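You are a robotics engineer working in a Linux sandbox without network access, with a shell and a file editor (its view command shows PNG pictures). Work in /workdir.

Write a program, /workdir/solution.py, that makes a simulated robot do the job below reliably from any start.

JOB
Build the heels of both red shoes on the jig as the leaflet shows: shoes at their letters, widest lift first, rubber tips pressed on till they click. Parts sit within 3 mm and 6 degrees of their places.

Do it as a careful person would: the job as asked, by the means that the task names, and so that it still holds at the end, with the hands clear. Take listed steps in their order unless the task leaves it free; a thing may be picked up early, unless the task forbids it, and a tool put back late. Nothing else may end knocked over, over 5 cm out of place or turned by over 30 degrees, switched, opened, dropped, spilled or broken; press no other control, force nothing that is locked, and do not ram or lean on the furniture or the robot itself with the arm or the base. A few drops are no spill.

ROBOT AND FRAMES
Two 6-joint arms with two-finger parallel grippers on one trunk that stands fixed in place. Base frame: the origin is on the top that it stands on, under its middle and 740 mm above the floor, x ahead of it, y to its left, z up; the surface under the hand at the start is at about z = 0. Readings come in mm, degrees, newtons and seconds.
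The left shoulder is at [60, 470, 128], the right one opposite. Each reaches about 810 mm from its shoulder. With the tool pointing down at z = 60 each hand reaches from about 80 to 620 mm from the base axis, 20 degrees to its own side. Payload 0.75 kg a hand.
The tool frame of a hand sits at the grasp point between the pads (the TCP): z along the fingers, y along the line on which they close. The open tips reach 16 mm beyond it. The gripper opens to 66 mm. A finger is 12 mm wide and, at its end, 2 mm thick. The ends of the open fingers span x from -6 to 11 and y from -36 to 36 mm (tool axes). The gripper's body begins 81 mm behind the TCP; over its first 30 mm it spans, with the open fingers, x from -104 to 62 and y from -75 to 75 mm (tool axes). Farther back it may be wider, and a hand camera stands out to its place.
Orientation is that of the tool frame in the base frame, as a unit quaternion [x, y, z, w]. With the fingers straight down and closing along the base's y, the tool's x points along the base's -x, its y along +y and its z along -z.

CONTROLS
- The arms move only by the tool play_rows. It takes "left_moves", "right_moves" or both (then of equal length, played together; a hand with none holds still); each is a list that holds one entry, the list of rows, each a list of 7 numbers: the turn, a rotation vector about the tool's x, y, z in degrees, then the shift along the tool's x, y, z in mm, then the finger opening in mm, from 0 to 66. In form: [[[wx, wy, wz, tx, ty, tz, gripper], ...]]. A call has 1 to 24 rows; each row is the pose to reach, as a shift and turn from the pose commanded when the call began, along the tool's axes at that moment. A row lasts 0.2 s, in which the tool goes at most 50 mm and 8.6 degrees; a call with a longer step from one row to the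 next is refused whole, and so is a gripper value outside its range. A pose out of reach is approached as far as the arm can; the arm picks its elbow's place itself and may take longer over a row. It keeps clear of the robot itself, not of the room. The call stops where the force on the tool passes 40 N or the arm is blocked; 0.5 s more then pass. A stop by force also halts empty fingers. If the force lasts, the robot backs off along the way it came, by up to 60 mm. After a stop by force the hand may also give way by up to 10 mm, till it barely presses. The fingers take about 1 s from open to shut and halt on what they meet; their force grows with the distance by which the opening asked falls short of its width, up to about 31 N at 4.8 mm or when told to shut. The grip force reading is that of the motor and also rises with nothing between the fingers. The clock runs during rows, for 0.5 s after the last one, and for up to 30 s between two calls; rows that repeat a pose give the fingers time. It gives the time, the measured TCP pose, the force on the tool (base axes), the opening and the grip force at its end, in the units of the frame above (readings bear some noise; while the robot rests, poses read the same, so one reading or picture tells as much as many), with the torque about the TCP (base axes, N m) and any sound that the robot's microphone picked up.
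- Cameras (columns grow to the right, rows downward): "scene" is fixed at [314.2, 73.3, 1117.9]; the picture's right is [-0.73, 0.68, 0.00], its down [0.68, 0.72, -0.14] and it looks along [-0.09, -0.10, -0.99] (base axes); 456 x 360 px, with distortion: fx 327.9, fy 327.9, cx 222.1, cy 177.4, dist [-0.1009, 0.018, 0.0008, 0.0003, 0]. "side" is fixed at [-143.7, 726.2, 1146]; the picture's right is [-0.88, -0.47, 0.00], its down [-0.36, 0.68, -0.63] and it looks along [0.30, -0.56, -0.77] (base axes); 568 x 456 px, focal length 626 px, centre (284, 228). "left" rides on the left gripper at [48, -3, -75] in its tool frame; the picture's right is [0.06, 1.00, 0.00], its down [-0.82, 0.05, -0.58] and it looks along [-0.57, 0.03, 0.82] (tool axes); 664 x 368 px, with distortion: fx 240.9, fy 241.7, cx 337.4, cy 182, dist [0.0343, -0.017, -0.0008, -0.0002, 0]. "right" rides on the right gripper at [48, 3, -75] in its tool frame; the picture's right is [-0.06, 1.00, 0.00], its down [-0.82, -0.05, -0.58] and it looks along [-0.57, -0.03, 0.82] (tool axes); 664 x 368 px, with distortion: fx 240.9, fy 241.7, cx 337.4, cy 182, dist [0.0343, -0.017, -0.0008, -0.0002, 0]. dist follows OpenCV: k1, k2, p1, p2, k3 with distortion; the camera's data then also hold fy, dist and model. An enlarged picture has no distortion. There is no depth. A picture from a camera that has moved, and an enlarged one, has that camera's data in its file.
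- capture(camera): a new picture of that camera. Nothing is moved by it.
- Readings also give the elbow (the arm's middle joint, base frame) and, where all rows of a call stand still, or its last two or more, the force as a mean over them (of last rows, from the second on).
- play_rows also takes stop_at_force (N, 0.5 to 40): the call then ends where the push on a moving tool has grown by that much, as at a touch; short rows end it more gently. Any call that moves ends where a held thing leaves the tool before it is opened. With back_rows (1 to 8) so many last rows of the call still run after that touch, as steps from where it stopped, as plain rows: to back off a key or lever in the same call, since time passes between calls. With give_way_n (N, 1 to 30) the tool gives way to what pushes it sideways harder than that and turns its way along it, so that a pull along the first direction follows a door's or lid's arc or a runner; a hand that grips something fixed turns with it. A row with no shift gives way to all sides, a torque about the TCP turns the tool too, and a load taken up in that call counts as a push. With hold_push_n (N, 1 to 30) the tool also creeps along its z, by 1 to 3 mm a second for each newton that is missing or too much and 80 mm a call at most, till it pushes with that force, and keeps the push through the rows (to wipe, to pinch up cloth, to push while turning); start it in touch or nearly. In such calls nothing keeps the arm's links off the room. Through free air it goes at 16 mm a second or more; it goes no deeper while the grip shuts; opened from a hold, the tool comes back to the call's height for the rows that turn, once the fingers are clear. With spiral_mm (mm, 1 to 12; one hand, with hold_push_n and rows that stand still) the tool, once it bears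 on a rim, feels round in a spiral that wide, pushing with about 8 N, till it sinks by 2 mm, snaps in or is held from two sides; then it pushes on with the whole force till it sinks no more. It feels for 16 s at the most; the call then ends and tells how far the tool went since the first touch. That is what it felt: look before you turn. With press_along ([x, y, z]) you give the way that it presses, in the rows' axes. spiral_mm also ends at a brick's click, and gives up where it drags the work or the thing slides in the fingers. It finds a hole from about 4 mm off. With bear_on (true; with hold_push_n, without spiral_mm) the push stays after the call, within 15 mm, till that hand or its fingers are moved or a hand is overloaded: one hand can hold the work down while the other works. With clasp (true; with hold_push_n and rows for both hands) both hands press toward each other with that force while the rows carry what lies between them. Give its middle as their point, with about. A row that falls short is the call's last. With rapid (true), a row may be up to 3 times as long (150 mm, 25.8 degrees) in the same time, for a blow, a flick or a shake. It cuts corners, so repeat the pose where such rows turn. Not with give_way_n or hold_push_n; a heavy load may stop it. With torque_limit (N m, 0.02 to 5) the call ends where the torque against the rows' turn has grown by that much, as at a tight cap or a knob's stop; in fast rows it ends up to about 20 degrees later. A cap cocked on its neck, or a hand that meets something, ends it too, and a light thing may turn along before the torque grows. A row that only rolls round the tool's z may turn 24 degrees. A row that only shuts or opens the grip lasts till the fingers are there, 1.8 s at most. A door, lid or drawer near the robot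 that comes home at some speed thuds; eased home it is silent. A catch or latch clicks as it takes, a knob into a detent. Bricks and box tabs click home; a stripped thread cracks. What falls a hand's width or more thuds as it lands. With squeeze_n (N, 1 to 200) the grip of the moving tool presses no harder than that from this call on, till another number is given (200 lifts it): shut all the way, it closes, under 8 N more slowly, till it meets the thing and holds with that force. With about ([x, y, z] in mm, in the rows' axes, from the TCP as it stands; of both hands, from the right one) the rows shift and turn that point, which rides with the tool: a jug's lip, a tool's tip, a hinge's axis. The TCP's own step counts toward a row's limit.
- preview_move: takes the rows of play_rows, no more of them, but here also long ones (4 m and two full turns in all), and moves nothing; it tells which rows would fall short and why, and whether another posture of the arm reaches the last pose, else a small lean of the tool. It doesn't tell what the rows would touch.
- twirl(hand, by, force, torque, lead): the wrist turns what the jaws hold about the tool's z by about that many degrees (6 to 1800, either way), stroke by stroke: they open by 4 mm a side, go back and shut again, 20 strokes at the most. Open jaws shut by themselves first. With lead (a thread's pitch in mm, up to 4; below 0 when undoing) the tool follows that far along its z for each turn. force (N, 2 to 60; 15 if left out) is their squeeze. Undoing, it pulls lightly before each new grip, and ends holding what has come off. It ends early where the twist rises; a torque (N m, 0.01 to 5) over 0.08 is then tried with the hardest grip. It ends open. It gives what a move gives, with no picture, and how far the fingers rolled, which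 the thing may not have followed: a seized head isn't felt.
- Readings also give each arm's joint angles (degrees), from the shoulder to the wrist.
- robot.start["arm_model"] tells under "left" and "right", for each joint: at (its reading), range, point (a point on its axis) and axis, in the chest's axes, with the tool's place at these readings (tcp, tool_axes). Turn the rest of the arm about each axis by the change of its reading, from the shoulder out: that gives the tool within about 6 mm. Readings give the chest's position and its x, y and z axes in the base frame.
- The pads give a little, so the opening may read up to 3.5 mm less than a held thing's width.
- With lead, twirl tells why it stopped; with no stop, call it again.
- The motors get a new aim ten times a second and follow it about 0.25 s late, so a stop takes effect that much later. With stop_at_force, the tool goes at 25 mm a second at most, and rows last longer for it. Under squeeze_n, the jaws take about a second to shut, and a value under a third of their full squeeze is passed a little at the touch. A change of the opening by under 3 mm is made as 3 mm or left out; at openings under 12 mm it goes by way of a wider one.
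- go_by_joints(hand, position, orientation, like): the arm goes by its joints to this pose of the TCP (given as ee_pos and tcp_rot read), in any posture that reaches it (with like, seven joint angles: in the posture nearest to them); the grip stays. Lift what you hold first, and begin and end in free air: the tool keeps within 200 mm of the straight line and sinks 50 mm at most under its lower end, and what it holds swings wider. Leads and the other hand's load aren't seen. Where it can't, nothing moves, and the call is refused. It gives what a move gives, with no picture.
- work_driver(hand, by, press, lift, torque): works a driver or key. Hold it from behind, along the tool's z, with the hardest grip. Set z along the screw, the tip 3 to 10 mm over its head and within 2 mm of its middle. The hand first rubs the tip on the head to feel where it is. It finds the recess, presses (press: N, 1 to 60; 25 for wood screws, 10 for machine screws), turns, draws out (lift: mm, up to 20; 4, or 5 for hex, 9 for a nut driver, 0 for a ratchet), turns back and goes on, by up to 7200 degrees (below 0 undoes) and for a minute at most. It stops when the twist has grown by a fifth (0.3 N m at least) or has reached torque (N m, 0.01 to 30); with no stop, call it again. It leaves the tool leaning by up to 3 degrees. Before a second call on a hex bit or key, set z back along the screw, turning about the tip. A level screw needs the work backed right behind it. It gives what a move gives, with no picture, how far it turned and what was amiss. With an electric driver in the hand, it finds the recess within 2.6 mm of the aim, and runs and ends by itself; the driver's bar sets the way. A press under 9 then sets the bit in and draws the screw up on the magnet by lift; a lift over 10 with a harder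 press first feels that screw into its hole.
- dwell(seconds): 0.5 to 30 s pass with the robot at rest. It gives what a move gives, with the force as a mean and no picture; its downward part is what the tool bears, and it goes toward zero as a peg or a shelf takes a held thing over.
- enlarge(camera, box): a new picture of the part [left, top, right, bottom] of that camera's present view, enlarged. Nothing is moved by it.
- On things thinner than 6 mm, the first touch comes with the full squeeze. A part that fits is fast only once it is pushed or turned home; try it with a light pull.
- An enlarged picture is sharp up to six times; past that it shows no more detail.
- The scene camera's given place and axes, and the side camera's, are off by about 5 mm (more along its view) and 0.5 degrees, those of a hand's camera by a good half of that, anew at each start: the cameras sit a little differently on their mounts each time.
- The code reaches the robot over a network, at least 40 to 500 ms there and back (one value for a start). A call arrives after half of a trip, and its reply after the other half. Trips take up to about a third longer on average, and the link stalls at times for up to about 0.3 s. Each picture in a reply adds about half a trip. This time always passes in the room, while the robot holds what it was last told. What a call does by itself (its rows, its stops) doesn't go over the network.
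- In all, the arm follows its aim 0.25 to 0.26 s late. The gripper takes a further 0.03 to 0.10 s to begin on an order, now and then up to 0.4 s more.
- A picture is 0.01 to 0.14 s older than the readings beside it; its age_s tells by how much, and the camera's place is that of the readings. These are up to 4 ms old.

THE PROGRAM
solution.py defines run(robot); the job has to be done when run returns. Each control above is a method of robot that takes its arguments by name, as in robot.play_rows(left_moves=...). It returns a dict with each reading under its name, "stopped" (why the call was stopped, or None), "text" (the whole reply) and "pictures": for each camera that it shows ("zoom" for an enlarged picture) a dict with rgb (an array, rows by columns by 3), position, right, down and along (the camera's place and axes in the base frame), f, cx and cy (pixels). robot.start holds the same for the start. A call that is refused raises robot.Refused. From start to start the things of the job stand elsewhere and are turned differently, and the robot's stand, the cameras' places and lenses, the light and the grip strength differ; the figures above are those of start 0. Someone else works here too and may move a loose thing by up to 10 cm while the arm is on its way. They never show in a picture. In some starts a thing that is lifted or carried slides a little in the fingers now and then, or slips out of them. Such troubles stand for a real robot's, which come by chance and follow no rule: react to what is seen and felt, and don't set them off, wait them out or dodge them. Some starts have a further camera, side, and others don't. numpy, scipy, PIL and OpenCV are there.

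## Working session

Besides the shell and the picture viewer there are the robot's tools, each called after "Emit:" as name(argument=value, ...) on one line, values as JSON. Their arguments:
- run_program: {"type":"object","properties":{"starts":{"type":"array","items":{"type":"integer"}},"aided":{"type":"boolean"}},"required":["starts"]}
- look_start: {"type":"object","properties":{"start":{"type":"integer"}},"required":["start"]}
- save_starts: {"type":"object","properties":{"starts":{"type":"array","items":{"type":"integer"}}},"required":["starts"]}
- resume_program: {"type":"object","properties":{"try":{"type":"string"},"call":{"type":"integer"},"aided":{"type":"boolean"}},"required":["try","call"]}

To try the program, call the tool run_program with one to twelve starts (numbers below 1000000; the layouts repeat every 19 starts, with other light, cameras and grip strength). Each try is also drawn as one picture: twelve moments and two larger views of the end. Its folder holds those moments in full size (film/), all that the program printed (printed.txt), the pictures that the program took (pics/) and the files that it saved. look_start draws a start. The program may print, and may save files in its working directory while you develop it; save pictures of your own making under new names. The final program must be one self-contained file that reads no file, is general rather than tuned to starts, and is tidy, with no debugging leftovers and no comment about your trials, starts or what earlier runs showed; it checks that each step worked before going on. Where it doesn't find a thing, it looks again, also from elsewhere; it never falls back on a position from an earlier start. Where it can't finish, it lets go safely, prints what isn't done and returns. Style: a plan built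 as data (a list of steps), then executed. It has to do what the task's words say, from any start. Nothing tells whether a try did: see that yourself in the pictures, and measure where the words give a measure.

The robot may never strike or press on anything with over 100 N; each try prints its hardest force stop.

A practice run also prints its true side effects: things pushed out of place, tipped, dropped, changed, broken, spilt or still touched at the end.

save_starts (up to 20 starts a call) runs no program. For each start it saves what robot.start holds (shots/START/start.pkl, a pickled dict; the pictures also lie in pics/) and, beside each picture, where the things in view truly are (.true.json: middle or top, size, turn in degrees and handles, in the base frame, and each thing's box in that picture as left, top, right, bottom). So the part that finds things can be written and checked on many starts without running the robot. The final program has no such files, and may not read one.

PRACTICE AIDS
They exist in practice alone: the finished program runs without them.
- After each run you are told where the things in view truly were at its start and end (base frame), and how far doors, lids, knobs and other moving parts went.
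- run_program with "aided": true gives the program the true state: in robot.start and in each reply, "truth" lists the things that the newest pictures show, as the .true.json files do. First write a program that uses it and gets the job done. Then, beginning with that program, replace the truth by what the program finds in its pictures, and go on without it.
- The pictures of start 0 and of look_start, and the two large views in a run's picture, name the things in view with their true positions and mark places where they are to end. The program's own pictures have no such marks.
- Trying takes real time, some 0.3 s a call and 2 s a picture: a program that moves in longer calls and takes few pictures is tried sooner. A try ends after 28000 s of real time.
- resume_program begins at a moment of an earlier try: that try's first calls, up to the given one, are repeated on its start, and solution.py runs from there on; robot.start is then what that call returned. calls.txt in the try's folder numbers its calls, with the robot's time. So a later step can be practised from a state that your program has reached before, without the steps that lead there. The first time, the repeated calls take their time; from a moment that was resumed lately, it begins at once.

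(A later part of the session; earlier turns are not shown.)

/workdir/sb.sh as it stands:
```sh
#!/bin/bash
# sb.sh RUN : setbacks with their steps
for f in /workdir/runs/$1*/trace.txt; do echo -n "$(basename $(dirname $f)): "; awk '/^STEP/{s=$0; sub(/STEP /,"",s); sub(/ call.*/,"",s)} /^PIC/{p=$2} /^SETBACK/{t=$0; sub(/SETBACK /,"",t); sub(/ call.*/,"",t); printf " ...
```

Emit:
run_program(starts=[300,301,302,303,304,305,306,307,308,309,310,311])

```text
start 300: the program ran to its end; ended at 760 s after 370 calls; force stops 0; side effects: none; picture: runs/036_start300/film.png
truly, at the start (base frame, mm): heeling jig middle [330.0, 25.0, 59.0], turned -90.0 degrees; left red shoe middle [344.0, 232.0, 73.0], turned -5.0 degrees; brown heel lift middle [350.0, 331.0, 20.0], turned -5.0 degrees; cream heel lift middle [266.0, 338.0, 20.0], turned -5.0 degrees; orange heel lift middle [435.0, 324.0, 20.0], turned -5.0 degrees; grey heel lift middle [358.0, 413.0, 20.0], turned -5.0 degrees; right red shoe middle [339.0, -164.0, 73.0], turned 0.0 degrees; brown heel lift middle [422.0, -346.0, 20.0], turned 0.0 degrees; cream heel lift middle [337.0, -346.0, 20.0], turned 0.0 degrees; orange heel lift middle [252.0, -264.0, 20.0], turned 0.0 degrees; grey heel lift middle [337.0, -264.0, 20.0], turned 0.0 degrees; rubber heel tip middle [442.0, 406.0, 20.0], turned -5.0 degrees; rubber heel tip middle [252.0, -346.0, 20.0], turned 0.0 degrees; right heel parts board middle [339.0, -252.0, 51.0], turned -90.0 degrees; leaflet middle [625.0, -32.0, 133.0], turned -90.0 degrees; left heel parts board middle [351.0, 319.0, 51.0], turned -95.0 degrees
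truly, at the end (base frame, mm): heeling jig middle [330.0, 25.0, 59.0], turned -90.0 degrees; left red shoe middle [330.0, 78.0, 89.0], turned 0.0 degrees; brown heel lift middle [245.0, 77.0, 115.0], turned 0.0 degrees; cream heel lift middle [245.0, 77.0, 122.0], turned 0.0 degrees; orange heel lift middle [245.0, 77.0, 129.0], turned 0.0 degrees; grey heel lift middle [245.0, 78.0, 136.0], turned 0.0 degrees; right red shoe middle [330.0, -28.0, 89.0], turned 0.0 degrees; brown heel lift middle [245.0, -27.0, 115.0], turned 0.0 degrees; cream heel lift middle [245.0, -27.0, 122.0], turned 0.0 degrees; orange heel lift middle [245.0, -27.0, 129.0], turned 0.0 degrees; grey heel lift middle [245.0, -28.0, 136.0], turned 0.0 degrees; rubber heel tip middle [245.0, 77.0, 144.0], turned 0.0 degrees; rubber heel tip middle [245.0, -27.0, 144.0], turned 0.0 degrees; left heel parts board middle [352.0, 319.0, 51.0], turned -95.0 degrees; right heel parts board middle [339.0, -252.0, 51.0], turned -90.0 degrees; duster middle [264.0, 555.0, 19.0], its own corners [[333.0, 600.0, 1.0], [312.0, 526.0, 18.0], [174.0, 504.0, 1.0], [177.0, 586.0, 11.0]], 24% lying open
Both heels are built.

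start 301: the program ran to its end; ended at 621 s after 347 calls; force stops 0; side effects: none; picture: runs/036_start301/film.png
truly, at the start (base frame, mm): heeling jig middle [330.0, 25.0, 59.0], turned -90.0 degrees; left red shoe middle [347.0, 225.0, 73.0], turned 3.0 degrees; brown heel lift middle [340.0, 324.0, 20.0], turned 3.0 degrees; cream heel lift middle [255.0, 319.0, 20.0], turned 3.0 degrees; orange heel lift middle [425.0, 329.0, 20.0], turned 3.0 degrees; grey heel lift middle [335.0, 406.0, 20.0], turned 3.0 degrees; right red shoe middle [340.0, -158.0, 73.0], turned 0.0 degrees; brown heel lift middle [423.0, -339.0, 20.0], turned 0.0 degrees; cream heel lift middle [339.0, -339.0, 20.0], turned 0.0 degrees; orange heel lift middle [254.0, -257.0, 20.0], turned 0.0 degrees; grey heel lift middle [339.0, -257.0, 20.0], turned 0.0 degrees; rubber heel tip middle [420.0, 411.0, 20.0], turned 3.0 degrees; rubber heel tip middle [254.0, -339.0, 20.0], turned 0.0 degrees; right heel parts board middle [340.0, -245.0, 51.0], turned -90.0 degrees; left heel parts board middle [342.0, 312.0, 51.0], turned -87.0 degrees; leaflet middle [605.0, -48.0, 133.0], turned -86.0 degrees
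truly, at the end (base frame, mm): heeling jig middle [330.0, 25.0, 59.0], turned -90.0 degrees; left red shoe middle [330.0, 78.0, 89.0], turned 0.0 degrees; brown heel lift middle [245.0, 77.0, 115.0], turned -1.0 degrees; cream heel lift middle [245.0, 77.0, 122.0], turned 0.0 degrees; orange heel lift middle [245.0, 77.0, 129.0], turned 0.0 degrees; grey heel lift middle [245.0, 77.0, 136.0], turned 0.0 degrees; right red shoe middle [330.0, -27.0, 89.0], turned 0.0 degrees; brown heel lift middle [245.0, -26.0, 115.0], turned 0.0 degrees; cream heel lift middle [245.0, -27.0, 122.0], turned 0.0 degrees; orange heel lift middle [245.0, -27.0, 129.0], turned 0.0 degrees; grey heel lift middle [245.0, -27.0, 136.0], turned -1.0 degrees; rubber heel tip middle [245.0, 77.0, 144.0], turned -1.0 degrees; rubber heel tip middle [245.0, -27.0, 144.0], turned 0.0 degrees; left heel parts board middle [342.0, 312.0, 51.0], turned -87.0 degrees; right heel parts board middle [340.0, -244.0, 51.0], turned -90.0 degrees; duster middle [264.0, 555.0, 19.0], its own corners [[333.0, 600.0, 1.0], [312.0, 526.0, 18.0], [174.0, 504.0, 1.0], [177.0, 586.0, 11.0]], 24% lying open
Both heels are built.

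start 302: the program ran to its end; ended at 803 s after 394 calls; force stops 0; side effects: none; picture: runs/036_start302/film.png
truly, at the start (base frame, mm): heeling jig middle [330.0, -25.0, 59.0], turned -90.0 degrees; left red shoe middle [346.0, 168.0, 73.0], turned 3.0 degrees; brown heel lift middle [339.0, 267.0, 20.0], turned 3.0 degrees; cream heel lift middle [254.0, 262.0, 20.0], turned 3.0 degrees; orange heel lift middle [424.0, 271.0, 20.0], turned 3.0 degrees; grey heel lift middle [335.0, 348.0, 20.0], turned 3.0 degrees; right red shoe middle [257.0, -166.0, 29.0], turned -158.0 degrees; brown heel lift middle [421.0, -403.0, 20.0], turned 1.0 degrees; cream heel lift middle [336.0, -404.0, 20.0], turned 1.0 degrees; orange heel lift middle [250.0, -323.0, 20.0], turned 1.0 degrees; grey heel lift middle [335.0, -322.0, 20.0], turned 1.0 degrees; rubber heel tip middle [420.0, 353.0, 20.0], turned 3.0 degrees; rubber heel tip middle [252.0, -405.0, 20.0], turned 1.0 degrees; right heel parts board middle [337.0, -310.0, 51.0], turned -89.0 degrees; duster middle [264.0, 505.0, 19.0], its own corners [[333.0, 550.0, 1.0], [312.0, 476.0, 18.0], [174.0, 454.0, 1.0], [177.0, 536.0, 11.0]], 24% lying open; lasting pin middle [492.0, 670.0, 26.0], turned -90.0 degrees
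truly, at the end (base frame, mm): heeling jig middle [330.0, -25.0, 59.0], turned -90.0 degrees; left red shoe middle [330.0, 28.0, 89.0], turned 0.0 degrees; brown heel lift middle [245.0, 27.0, 115.0], turned 0.0 degrees; cream heel lift middle [245.0, 27.0, 122.0], turned 0.0 degrees; orange heel lift middle [245.0, 27.0, 129.0], turned 0.0 degrees; grey heel lift middle [245.0, 27.0, 136.0], turned 0.0 degrees; right red shoe middle [330.0, -78.0, 89.0], turned 0.0 degrees; brown heel lift middle [245.0, -77.0, 115.0], turned 0.0 degrees; cream heel lift middle [245.0, -77.0, 122.0], turned 0.0 degrees; orange heel lift middle [245.0, -78.0, 129.0], turned 0.0 degrees; grey heel lift middle [245.0, -77.0, 136.0], turned 0.0 degrees; rubber heel tip middle [245.0, 27.0, 144.0], turned 0.0 degrees; rubber heel tip middle [245.0, -77.0, 144.0], turned 1.0 degrees; right heel parts board middle [337.0, -310.0, 51.0], turned -89.0 degrees; left heel parts board middle [342.0, 255.0, 51.0], turned -87.0 degrees; duster middle [264.0, 505.0, 19.0], its own corners [[333.0, 550.0, 1.0], [312.0, 476.0, 18.0], [174.0, 454.0, 1.0], [177.0, 536.0, 11.0]], 24% lying open
Setback at 'set the right shoe on the jig': the right shoe has yet to be taken by its waist
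Both heels are built.

start 303: the program ran to its end; ended at 678 s after 338 calls; force stops 0; side effects: none; picture: runs/036_start303/film.png
truly, at the start (base frame, mm): heeling jig middle [330.0, 75.0, 59.0], turned -90.0 degrees; left red shoe middle [326.0, 258.0, 73.0], turned -9.0 degrees; brown heel lift middle [340.0, 357.0, 20.0], turned -9.0 degrees; cream heel lift middle [256.0, 369.0, 20.0], turned -9.0 degrees; orange heel lift middle [424.0, 344.0, 20.0], turned -9.0 degrees; grey heel lift middle [353.0, 438.0, 20.0], turned -9.0 degrees; right red shoe middle [325.0, -110.0, 73.0], turned 7.0 degrees; brown heel lift middle [428.0, -281.0, 20.0], turned 7.0 degrees; cream heel lift middle [344.0, -291.0, 20.0], turned 7.0 degrees; orange heel lift middle [250.0, -219.0, 20.0], turned 7.0 degrees; grey heel lift middle [335.0, -209.0, 20.0], turned 7.0 degrees; rubber heel tip middle [437.0, 425.0, 20.0], turned -9.0 degrees; rubber heel tip middle [260.0, -300.0, 20.0], turned 7.0 degrees; right heel parts board middle [335.0, -197.0, 51.0], turned -83.0 degrees; leaflet middle [602.0, 53.0, 133.0], turned -91.0 degrees; left heel parts board middle [340.0, 344.0, 51.0], turned -99.0 degrees
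truly, at the end (base frame, mm): heeling jig middle [330.0, 75.0, 59.0], turned -90.0 degrees; left red shoe middle [330.0, 128.0, 89.0], turned 0.0 degrees; brown heel lift middle [245.0, 127.0, 115.0], turned 0.0 degrees; cream heel lift middle [245.0, 126.0, 122.0], turned 0.0 degrees; orange heel lift middle [245.0, 127.0, 129.0], turned 0.0 degrees; grey heel lift middle [245.0, 127.0, 136.0], turned 0.0 degrees; right red shoe middle [330.0, 22.0, 89.0], turned 0.0 degrees; brown heel lift middle [245.0, 23.0, 115.0], turned 0.0 degrees; cream heel lift middle [245.0, 23.0, 122.0], turned 0.0 degrees; orange heel lift middle [245.0, 23.0, 129.0], turned 0.0 degrees; grey heel lift middle [245.0, 23.0, 136.0], turned 0.0 degrees; rubber heel tip middle [245.0, 127.0, 144.0], turned 0.0 degrees; rubber heel tip middle [245.0, 23.0, 144.0], turned 0.0 degrees; left heel parts board middle [340.0, 344.0, 51.0], turned -99.0 degrees; right heel parts board middle [335.0, -198.0, 51.0], turned -83.0 degrees; duster middle [264.0, 605.0, 19.0], its own corners [[333.0, 650.0, 1.0], [312.0, 576.0, 18.0], [174.0, 554.0, 1.0], [177.0, 636.0, 11.0]], 24% lying open
Both heels are built.

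start 304: the program ran to its end; ended at 719 s after 362 calls; force stops 0; side effects: none; picture: runs/036_start304/film.png
truly, at the start (base frame, mm): heeling jig middle [330.0, -25.0, 59.0], turned -90.0 degrees; left red shoe middle [342.0, 175.0, 73.0], turned 1.0 degrees; brown heel lift middle [339.0, 275.0, 20.0], turned 1.0 degrees; cream heel lift middle [254.0, 274.0, 20.0], turned 1.0 degrees; orange heel lift middle [424.0, 275.0, 20.0], turned 1.0 degrees; grey heel lift middle [338.0, 357.0, 20.0], turned 1.0 degrees; right red shoe middle [346.0, -217.0, 73.0], turned 1.0 degrees; brown heel lift middle [432.0, -397.0, 20.0], turned 1.0 degrees; cream heel lift middle [347.0, -398.0, 20.0], turned 1.0 degrees; orange heel lift middle [261.0, -317.0, 20.0], turned 1.0 degrees; grey heel lift middle [346.0, -316.0, 20.0], turned 1.0 degrees; rubber heel tip middle [424.0, 357.0, 20.0], turned 1.0 degrees; rubber heel tip middle [262.0, -399.0, 20.0], turned 1.0 degrees; duster middle [264.0, 505.0, 19.0], its own corners [[333.0, 550.0, 1.0], [312.0, 476.0, 18.0], [174.0, 454.0, 1.0], [177.0, 536.0, 11.0]], 24% lying open; left heel parts board middle [341.0, 263.0, 51.0], turned -89.0 degrees; cork filler middle [425.0, 700.0, 20.0], turned -90.0 degrees
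truly, at the end (base frame, mm): heeling jig middle [330.0, -25.0, 59.0], turned -90.0 degrees; left red shoe middle [330.0, 28.0, 89.0], turned 0.0 degrees; brown heel lift middle [245.0, 27.0, 115.0], turned 0.0 degrees; cream heel lift middle [245.0, 27.0, 122.0], turned 0.0 degrees; orange heel lift middle [245.0, 27.0, 129.0], turned 0.0 degrees; grey heel lift middle [245.0, 27.0, 136.0], turned 0.0 degrees; right red shoe middle [330.0, -78.0, 89.0], turned 0.0 degrees; brown heel lift middle [245.0, -77.0, 115.0], turned 0.0 degrees; cream heel lift middle [245.0, -77.0, 122.0], turned 0.0 degrees; orange heel lift middle [245.0, -77.0, 129.0], turned 0.0 degrees; grey heel lift middle [245.0, -77.0, 136.0], turned 0.0 degrees; rubber heel tip middle [245.0, 27.0, 144.0], turned 0.0 degrees; rubber heel tip middle [245.0, -77.0, 144.0], turned 0.0 degrees; right heel parts board middle [347.0, -304.0, 51.0], turned -89.0 degrees; left heel parts board middle [341.0, 263.0, 51.0], turned -89.0 degrees; duster middle [264.0, 505.0, 19.0], its own corners [[333.0, 550.0, 1.0], [312.0, 476.0, 18.0], [174.0, 454.0, 1.0], [177.0, 536.0, 11.0]], 24% lying open
Both heels are built.

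start 305: the program ran to its end; ended at 639 s after 366 calls; force stops 0; side effects: none; picture: runs/036_start305/film.png
truly, at the start (base frame, mm): heeling jig middle [330.0, 75.0, 59.0], turned -90.0 degrees; left red shoe middle [343.0, 246.0, 73.0], turned -2.0 degrees; brown heel lift middle [345.0, 345.0, 20.0], turned -2.0 degrees; cream heel lift middle [260.0, 349.0, 20.0], turned -2.0 degrees; orange heel lift middle [430.0, 342.0, 20.0], turned -2.0 degrees; grey heel lift middle [349.0, 427.0, 20.0], turned -2.0 degrees; right red shoe middle [327.0, -114.0, 73.0], turned 7.0 degrees; brown heel lift middle [432.0, -283.0, 20.0], turned 7.0 degrees; cream heel lift middle [348.0, -294.0, 20.0], turned 7.0 degrees; orange heel lift middle [253.0, -223.0, 20.0], turned 7.0 degrees; grey heel lift middle [338.0, -212.0, 20.0], turned 7.0 degrees; rubber heel tip middle [434.0, 424.0, 20.0], turned -2.0 degrees; rubber heel tip middle [264.0, -304.0, 20.0], turned 7.0 degrees; right heel parts board middle [338.0, -200.0, 51.0], turned -83.0 degrees; left heel parts board middle [346.0, 333.0, 51.0], turned -92.0 degrees; leaflet middle [614.0, -8.0, 133.0], turned -94.0 degrees
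truly, at the end (base frame, mm): heeling jig middle [330.0, 75.0, 59.0], turned -90.0 degrees; left red shoe middle [330.0, 128.0, 89.0], turned 0.0 degrees; brown heel lift middle [245.0, 128.0, 115.0], turned 0.0 degrees; cream heel lift middle [245.0, 128.0, 122.0], turned 0.0 degrees; orange heel lift middle [245.0, 128.0, 129.0], turned 0.0 degrees; grey heel lift middle [245.0, 127.0, 136.0], turned 0.0 degrees; right red shoe middle [330.0, 23.0, 89.0], turned 0.0 degrees; brown heel lift middle [245.0, 23.0, 115.0], turned 0.0 degrees; cream heel lift middle [245.0, 23.0, 122.0], turned 0.0 degrees; orange heel lift middle [245.0, 23.0, 129.0], turned 0.0 degrees; grey heel lift middle [245.0, 23.0, 136.0], turned 0.0 degrees; rubber heel tip middle [245.0, 127.0, 144.0], turned -1.0 degrees; rubber heel tip middle [245.0, 23.0, 144.0], turned 0.0 degrees; left heel parts board middle [346.0, 333.0, 51.0], turned -92.0 degrees; right heel parts board middle [338.0, -200.0, 51.0], turned -83.0 degrees; duster middle [264.0, 605.0, 19.0], its own corners [[333.0, 650.0, 1.0], [312.0, 576.0, 18.0], [174.0, 554.0, 1.0], [177.0, 636.0, 11.0]], 24% lying open
Both heels are built.

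start 306: the program ran to its end; ended at 735 s after 390 calls; force stops 0; side effects: none; picture: runs/036_start306/film.png
truly, at the start (base frame, mm): heeling jig middle [330.0, 75.0, 59.0], turned -90.0 degrees; left red shoe middle [314.0, 243.0, 67.0], turned -1.0 degrees; brown heel lift middle [338.0, 357.0, 20.0], turned 0.0 degrees; cream heel lift middle [253.0, 357.0, 20.0], turned 0.0 degrees; orange heel lift middle [423.0, 357.0, 20.0], turned 0.0 degrees; grey heel lift middle [338.0, 439.0, 20.0], turned 0.0 degrees; right red shoe middle [303.0, -77.0, 33.0], turned -147.0 degrees; brown heel lift middle [449.0, -287.0, 20.0], turned -2.0 degrees; cream heel lift middle [364.0, -285.0, 20.0], turned -2.0 degrees; orange heel lift middle [281.0, -200.0, 20.0], turned -2.0 degrees; grey heel lift middle [366.0, -203.0, 20.0], turned -2.0 degrees; rubber heel tip middle [423.0, 439.0, 20.0], turned 0.0 degrees; rubber heel tip middle [279.0, -282.0, 20.0], turned -2.0 degrees; right heel parts board middle [368.0, -191.0, 51.0], turned -92.0 degrees; left heel parts board middle [340.0, 345.0, 51.0], turned -90.0 degrees; leaflet middle [636.0, 131.0, 133.0], turned -93.0 degrees
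truly, at the end (base frame, mm): heeling jig middle [330.0, 75.0, 59.0], turned -90.0 degrees; left red shoe middle [330.0, 128.0, 89.0], turned 0.0 degrees; brown heel lift middle [245.0, 127.0, 115.0], turned 1.0 degrees; cream heel lift middle [245.0, 127.0, 122.0], turned 0.0 degrees; orange heel lift middle [245.0, 128.0, 129.0], turned 0.0 degrees; grey heel lift middle [245.0, 127.0, 136.0], turned 0.0 degrees; right red shoe middle [330.0, 22.0, 89.0], turned 0.0 degrees; brown heel lift middle [245.0, 23.0, 115.0], turned 0.0 degrees; cream heel lift middle [245.0, 23.0, 122.0], turned 0.0 degrees; orange heel lift middle [245.0, 23.0, 129.0], turned 0.0 degrees; grey heel lift middle [245.0, 23.0, 136.0], turned 0.0 degrees; rubber heel tip middle [245.0, 127.0, 144.0], turned 0.0 degrees; rubber heel tip middle [245.0, 23.0, 144.0], turned 0.0 degrees; left heel parts board middle [340.0, 345.0, 51.0], turned -90.0 degrees; right heel parts board middle [368.0, -191.0, 51.0], turned -92.0 degrees; duster middle [264.0, 605.0, 19.0], its own corners [[333.0, 650.0, 1.0], [312.0, 576.0, 18.0], [174.0, 554.0, 1.0], [177.0, 636.0, 11.0]], 24% lying open
Setback at 'set the right shoe on the jig': the right shoe has yet to be taken by its waist
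Both heels are built.

start 307: the program ran to its end; ended at 641 s after 364 calls; force stops 0; side effects: none; picture: runs/036_start307/film.png
truly, at the start (base frame, mm): heeling jig middle [330.0, 25.0, 59.0], turned -90.0 degrees; left red shoe middle [339.0, 207.0, 73.0], turned 1.0 degrees; brown heel lift middle [336.0, 307.0, 20.0], turned 1.0 degrees; cream heel lift middle [251.0, 306.0, 20.0], turned 1.0 degrees; orange heel lift middle [421.0, 307.0, 20.0], turned 1.0 degrees; grey heel lift middle [335.0, 389.0, 20.0], turned 1.0 degrees; right red shoe middle [340.0, -158.0, 73.0], turned 0.0 degrees; brown heel lift middle [423.0, -339.0, 20.0], turned 0.0 degrees; cream heel lift middle [338.0, -339.0, 20.0], turned 0.0 degrees; orange heel lift middle [253.0, -257.0, 20.0], turned 0.0 degrees; grey heel lift middle [339.0, -257.0, 20.0], turned 0.0 degrees; rubber heel tip middle [421.0, 389.0, 20.0], turned 1.0 degrees; rubber heel tip middle [254.0, -339.0, 20.0], turned 0.0 degrees; right heel parts board middle [340.0, -245.0, 51.0], turned -90.0 degrees; left heel parts board middle [338.0, 295.0, 51.0], turned -89.0 degrees; leaflet middle [632.0, -7.0, 133.0], turned -90.0 degrees
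truly, at the end (base frame, mm): heeling jig middle [330.0, 25.0, 59.0], turned -90.0 degrees; left red shoe middle [330.0, 77.0, 89.0], turned -1.0 degrees; brown heel lift middle [245.0, 78.0, 115.0], turned -1.0 degrees; cream heel lift middle [244.0, 79.0, 122.0], turned -1.0 degrees; orange heel lift middle [244.0, 79.0, 129.0], turned -1.0 degrees; grey heel lift middle [244.0, 79.0, 136.0], turned -1.0 degrees; right red shoe middle [330.0, -28.0, 89.0], turned 0.0 degrees; brown heel lift middle [245.0, -27.0, 115.0], turned 0.0 degrees; cream heel lift middle [245.0, -26.0, 122.0], turned 0.0 degrees; orange heel lift middle [245.0, -27.0, 129.0], turned 0.0 degrees; grey heel lift middle [245.0, -27.0, 136.0], turned 0.0 degrees; rubber heel tip middle [245.0, 78.0, 144.0], turned -1.0 degrees; rubber heel tip middle [245.0, -27.0, 144.0], turned 0.0 degrees; left heel parts board middle [338.0, 295.0, 51.0], turned -89.0 degrees; right heel parts board middle [340.0, -245.0, 51.0], turned -90.0 degrees; duster middle [264.0, 555.0, 19.0], its own corners [[333.0, 600.0, 1.0], [312.0, 526.0, 18.0], [174.0, 504.0, 1.0], [177.0, 586.0, 11.0]], 24% lying open
Both heels are built.

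start 308: the program ran to its end; ended at 631 s after 351 calls; force stops 0; side effects: none; picture: runs/036_start308/film.png
truly, at the start (base frame, mm): heeling jig middle [330.0, -25.0, 59.0], turned -90.0 degrees; left red shoe middle [336.0, 157.0, 73.0], turned -2.0 degrees; brown heel lift middle [337.0, 257.0, 20.0], turned -2.0 degrees; cream heel lift middle [252.0, 259.0, 20.0], turned -2.0 degrees; orange heel lift middle [422.0, 254.0, 20.0], turned -2.0 degrees; grey heel lift middle [340.0, 338.0, 20.0], turned -2.0 degrees; right red shoe middle [333.0, -214.0, 73.0], turned 1.0 degrees; brown heel lift middle [420.0, -394.0, 20.0], turned 1.0 degrees; cream heel lift middle [335.0, -395.0, 20.0], turned 1.0 degrees; orange heel lift middle [249.0, -315.0, 20.0], turned 1.0 degrees; grey heel lift middle [334.0, -313.0, 20.0], turned 1.0 degrees; rubber heel tip middle [425.0, 336.0, 20.0], turned -2.0 degrees; rubber heel tip middle [250.0, -397.0, 20.0], turned 1.0 degrees; duster middle [264.0, 505.0, 19.0], its own corners [[333.0, 550.0, 1.0], [312.0, 476.0, 18.0], [174.0, 454.0, 1.0], [177.0, 536.0, 11.0]], 24% lying open; lasting pin middle [492.0, 670.0, 26.0], turned -90.0 degrees; cork filler middle [425.0, 700.0, 20.0], turned -90.0 degrees
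truly, at the end (base frame, mm): heeling jig middle [330.0, -25.0, 59.0], turned -90.0 degrees; left red shoe middle [330.0, 28.0, 89.0], turned 0.0 degrees; brown heel lift middle [245.0, 26.0, 115.0], turned 0.0 degrees; cream heel lift middle [245.0, 26.0, 122.0], turned 0.0 degrees; orange heel lift middle [245.0, 27.0, 129.0], turned 0.0 degrees; grey heel lift middle [245.0, 27.0, 136.0], turned 0.0 degrees; right red shoe middle [330.0, -78.0, 89.0], turned 0.0 degrees; brown heel lift middle [245.0, -77.0, 115.0], turned 0.0 degrees; cream heel lift middle [245.0, -77.0, 122.0], turned 0.0 degrees; orange heel lift middle [245.0, -77.0, 129.0], turned 0.0 degrees; grey heel lift middle [245.0, -77.0, 136.0], turned 0.0 degrees; rubber heel tip middle [245.0, 27.0, 144.0], turned 0.0 degrees; rubber heel tip middle [245.0, -77.0, 144.0], turned 0.0 degrees; right heel parts board middle [335.0, -301.0, 51.0], turned -89.0 degrees; left heel parts board middle [339.0, 244.0, 51.0], turned -92.0 degrees; duster middle [264.0, 505.0, 19.0], its own corners [[333.0, 550.0, 1.0], [312.0, 476.0, 18.0], [174.0, 454.0, 1.0], [177.0, 536.0, 11.0]], 24% lying open
Both heels are built.

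start 309: the program ran to its end; ended at 726 s after 357 calls; force stops 0; side effects: none; picture: runs/036_start309/film.png
truly, at the start (base frame, mm): heeling jig middle [330.0, 75.0, 59.0], turned -90.0 degrees; left red shoe middle [339.0, 266.0, 73.0], turned -1.0 degrees; brown heel lift middle [339.0, 366.0, 20.0], turned -1.0 degrees; cream heel lift middle [254.0, 368.0, 20.0], turned -1.0 degrees; orange heel lift middle [424.0, 364.0, 20.0], turned -1.0 degrees; grey heel lift middle [341.0, 448.0, 20.0], turned -1.0 degrees; right red shoe middle [305.0, -87.0, 36.0], turned 10.0 degrees; brown heel lift middle [460.0, -279.0, 20.0], turned 3.0 degrees; cream heel lift middle [376.0, -284.0, 20.0], turned 3.0 degrees; orange heel lift middle [286.0, -207.0, 20.0], turned 3.0 degrees; grey heel lift middle [371.0, -202.0, 20.0], turned 3.0 degrees; rubber heel tip middle [427.0, 446.0, 20.0], turned -1.0 degrees; rubber heel tip middle [291.0, -288.0, 20.0], turned 3.0 degrees; right heel parts board middle [372.0, -190.0, 51.0], turned -87.0 degrees; left heel parts board middle [341.0, 354.0, 51.0], turned -91.0 degrees; leaflet middle [639.0, -2.0, 133.0], turned -89.0 degrees
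truly, at the end (base frame, mm): heeling jig middle [330.0, 75.0, 59.0], turned -90.0 degrees; left red shoe middle [330.0, 128.0, 89.0], turned 0.0 degrees; brown heel lift middle [245.0, 127.0, 115.0], turned 1.0 degrees; cream heel lift middle [245.0, 127.0, 122.0], turned 0.0 degrees; orange heel lift middle [245.0, 127.0, 129.0], turned 0.0 degrees; grey heel lift middle [245.0, 127.0, 136.0], turned -1.0 degrees; right red shoe middle [330.0, 22.0, 89.0], turned 0.0 degrees; brown heel lift middle [245.0, 23.0, 115.0], turned 0.0 degrees; cream heel lift middle [245.0, 23.0, 122.0], turned 0.0 degrees; orange heel lift middle [245.0, 23.0, 129.0], turned 0.0 degrees; grey heel lift middle [245.0, 23.0, 136.0], turned 0.0 degrees; rubber heel tip middle [245.0, 127.0, 144.0], turned 1.0 degrees; rubber heel tip middle [245.0, 23.0, 144.0], turned 0.0 degrees; left heel parts board middle [341.0, 354.0, 51.0], turned -91.0 degrees; right heel parts board middle [372.0, -190.0, 51.0], turned -87.0 degrees; duster middle [264.0, 605.0, 19.0], its own corners [[333.0, 650.0, 1.0], [312.0, 576.0, 18.0], [174.0, 554.0, 1.0], [177.0, 636.0, 11.0]], 24% lying open
Both heels are built.

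start 310: the program ran to its end; ended at 1027 s after 503 calls; force stops 0; side effects: none; picture: runs/036_start310/film.png
truly, at the start (base frame, mm): heeling jig middle [330.0, 75.0, 59.0], turned -90.0 degrees; left red shoe middle [346.0, 249.0, 73.0], turned -1.0 degrees; brown heel lift middle [346.0, 348.0, 20.0], turned -1.0 degrees; cream heel lift middle [261.0, 349.0, 20.0], turned -1.0 degrees; orange heel lift middle [431.0, 347.0, 20.0], turned -1.0 degrees; grey heel lift middle [347.0, 430.0, 20.0], turned -1.0 degrees; right red shoe middle [336.0, -117.0, 73.0], turned 3.0 degrees; brown heel lift middle [429.0, -294.0, 20.0], turned 3.0 degrees; cream heel lift middle [344.0, -298.0, 20.0], turned 3.0 degrees; orange heel lift middle [255.0, -221.0, 20.0], turned 3.0 degrees; grey heel lift middle [340.0, -216.0, 20.0], turned 3.0 degrees; rubber heel tip middle [432.0, 429.0, 20.0], turned -1.0 degrees; rubber heel tip middle [260.0, -303.0, 20.0], turned 3.0 degrees; right heel parts board middle [341.0, -204.0, 51.0], turned -87.0 degrees; left heel parts board middle [347.0, 336.0, 51.0], turned -91.0 degrees; leaflet middle [629.0, 25.0, 133.0], turned -93.0 degrees
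truly, at the end (base frame, mm): heeling jig middle [330.0, 75.0, 59.0], turned -90.0 degrees; left red shoe middle [330.0, 128.0, 89.0], turned 0.0 degrees; brown heel lift middle [245.0, 127.0, 115.0], turned 1.0 degrees; cream heel lift middle [245.0, 127.0, 122.0], turned 1.0 degrees; orange heel lift middle [245.0, 127.0, 129.0], turned 1.0 degrees; grey heel lift middle [245.0, 127.0, 136.0], turned 0.0 degrees; right red shoe middle [330.0, 22.0, 89.0], turned 0.0 degrees; brown heel lift middle [245.0, 23.0, 115.0], turned 0.0 degrees; cream heel lift middle [245.0, 23.0, 122.0], turned 0.0 degrees; orange heel lift middle [245.0, 23.0, 129.0], turned 0.0 degrees; grey heel lift middle [245.0, 24.0, 136.0], turned 0.0 degrees; rubber heel tip middle [245.0, 127.0, 144.0], turned 0.0 degrees; rubber heel tip middle [245.0, 23.0, 144.0], turned -1.0 degrees; left heel parts board middle [348.0, 336.0, 51.0], turned -91.0 degrees; right heel parts board middle [341.0, -204.0, 51.0], turned -87.0 degrees; duster middle [264.0, 605.0, 19.0], its own corners [[333.0, 650.0, 1.0], [312.0, 576.0, 18.0], [174.0, 554.0, 1.0], [177.0, 636.0, 11.0]], 24% lying open
Setback at 'put the cream lift on the left shoe': the left cream lift was not found
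Setback at 'put the cream lift on the left shoe': the left cream lift was not found
Setback at 'put the cream lift on the left shoe': the left cream lift was not found
Setback at 'put the cream lift on the left shoe': the left cream lift was not found
Setback at 'put the grey lift on the right shoe': the right grey lift did not go on
Both heels are built.

start 311: the program ran to its end; ended at 848 s after 463 calls; force stops 1, the hardest at 40 N; side effects: none; picture: runs/036_start311/film.png
truly, at the start (base frame, mm): heeling jig middle [330.0, 75.0, 59.0], turned -90.0 degrees; left red shoe middle [347.0, 248.0, 73.0], turned 1.0 degrees; brown heel lift middle [344.0, 347.0, 20.0], turned 1.0 degrees; cream heel lift middle [259.0, 346.0, 20.0], turned 1.0 degrees; orange heel lift middle [429.0, 348.0, 20.0], turned 1.0 degrees; grey heel lift middle [343.0, 429.0, 20.0], turned 1.0 degrees; right red shoe middle [340.0, -109.0, 73.0], turned 1.0 degrees; brown heel lift middle [425.0, -290.0, 20.0], turned 1.0 degrees; cream heel lift middle [340.0, -291.0, 20.0], turned 1.0 degrees; orange heel lift middle [255.0, -209.0, 20.0], turned 1.0 degrees; grey heel lift middle [340.0, -209.0, 20.0], turned 1.0 degrees; rubber heel tip middle [428.0, 430.0, 20.0], turned 1.0 degrees; rubber heel tip middle [256.0, -291.0, 20.0], turned 1.0 degrees; right heel parts board middle [341.0, -197.0, 51.0], turned -89.0 degrees; left heel parts board middle [346.0, 335.0, 51.0], turned -89.0 degrees; leaflet middle [594.0, 86.0, 133.0], turned -90.0 degrees
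truly, at the end (base frame, mm): heeling jig middle [330.0, 75.0, 59.0], turned -90.0 degrees; left red shoe middle [331.0, 128.0, 89.0], turned 0.0 degrees; brown heel lift middle [245.0, 127.0, 115.0], turned 0.0 degrees; cream heel lift middle [245.0, 127.0, 122.0], turned 0.0 degrees; orange heel lift middle [245.0, 127.0, 129.0], turned 0.0 degrees; grey heel lift middle [245.0, 127.0, 136.0], turned 0.0 degrees; right red shoe middle [330.0, 22.0, 89.0], turned 0.0 degrees; brown heel lift middle [245.0, 23.0, 115.0], turned 0.0 degrees; cream heel lift middle [245.0, 23.0, 122.0], turned 0.0 degrees; orange heel lift middle [245.0, 23.0, 129.0], turned 0.0 degrees; grey heel lift middle [245.0, 24.0, 136.0], turned 0.0 degrees; rubber heel tip middle [245.0, 127.0, 144.0], turned 0.0 degrees; rubber heel tip middle [245.0, 24.0, 144.0], turned 0.0 degrees; left heel parts board middle [346.0, 335.0, 51.0], turned -89.0 degrees; right heel parts board middle [341.0, -196.0, 51.0], turned -89.0 degrees; duster middle [264.0, 605.0, 19.0], its own corners [[333.0, 650.0, 1.0], [312.0, 576.0, 18.0], [174.0, 554.0, 1.0], [177.0, 636.0, 11.0]], 24% lying open
Setback at 'put the grey lift on the right shoe': the right grey lift did not go on
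Setback at 'put the grey lift on the right shoe': the right grey lift did not go on
Setback at 'put the grey lift on the right shoe': the right grey lift did not go on
Setback at 'put the grey lift on the right shoe': the right grey lift did not go on
Setback at 'put the grey lift on the right shoe': the right grey lift did not go on
Setback at 'put the grey lift on the right shoe': the right grey lift did not go on
Setback at 'put the grey lift on the right shoe': the right grey lift did not go on
Setback at 'put the rubber tip on the right shoe': the right rubber tip did not go on
Setback at 'press the right tip home': the right arm was stopped in row 5 (right hand): the force on the tool passed its limit at 40 N (the readings are from after the stop); the commanded pose is now the measured one
Both heels are built.
```

```bash
cd /workdir && wc -l src/*.py && ./sb.sh 036 | head -60
```

```text
  134 src/a_geometry.py
  241 src/b_shapes.py
  113 src/c_belief.py
  288 src/d_vision.py
  235 src/e_arm.py
  678 src/f_job.py
 1689 total
036_start300: hunts failed 0
036_start301: hunts failed 0
036_start302: [set right shoe on jig: right shoe has yet to be taken by its waist @26] hunts failed 2
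036_start303: hunts failed 0
036_start304: hunts failed 0
036_start305: hunts failed 0
036_start306: [set right shoe on jig: right shoe has yet to be taken by its waist @21] hunts failed 0
036_start307: hunts failed 0
036_start308: hunts failed 0
036_start309: hunts failed 0
036_start310: [put cream lift on left shoe: left cream lift was not found @73] [put cream lift on left shoe: left cream lift was not found @87] [put cream lift on left shoe: left cream lift was not found @100] [put cream lift on left shoe: left cream lift was not found @114] [put grey lift on right shoe: right grey lift did not go on @164] hunts failed 62
036_start311: [put grey lift on right shoe: right grey lift did not go on @94] [put grey lift on right shoe: right grey lift did not go on @99] [put grey lift on right shoe: right grey lift did not go on @104] [put grey lift on right shoe: right grey lift did not go on @110] [put grey lift on right shoe: right grey lift did not go on @115] [put grey lift on right shoe: right grey lift did not go on @120] [put grey lift on right shoe: right grey lift did not go on @125] [put rubber tip on right shoe: right rubber tip did not go on @148] [press right tip home: right arm was stopped in row 5 (right hand): force on tool passed its limit at 40 N (readings are from after stop); commanded pose is now measured one @157] hunts failed 0
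```

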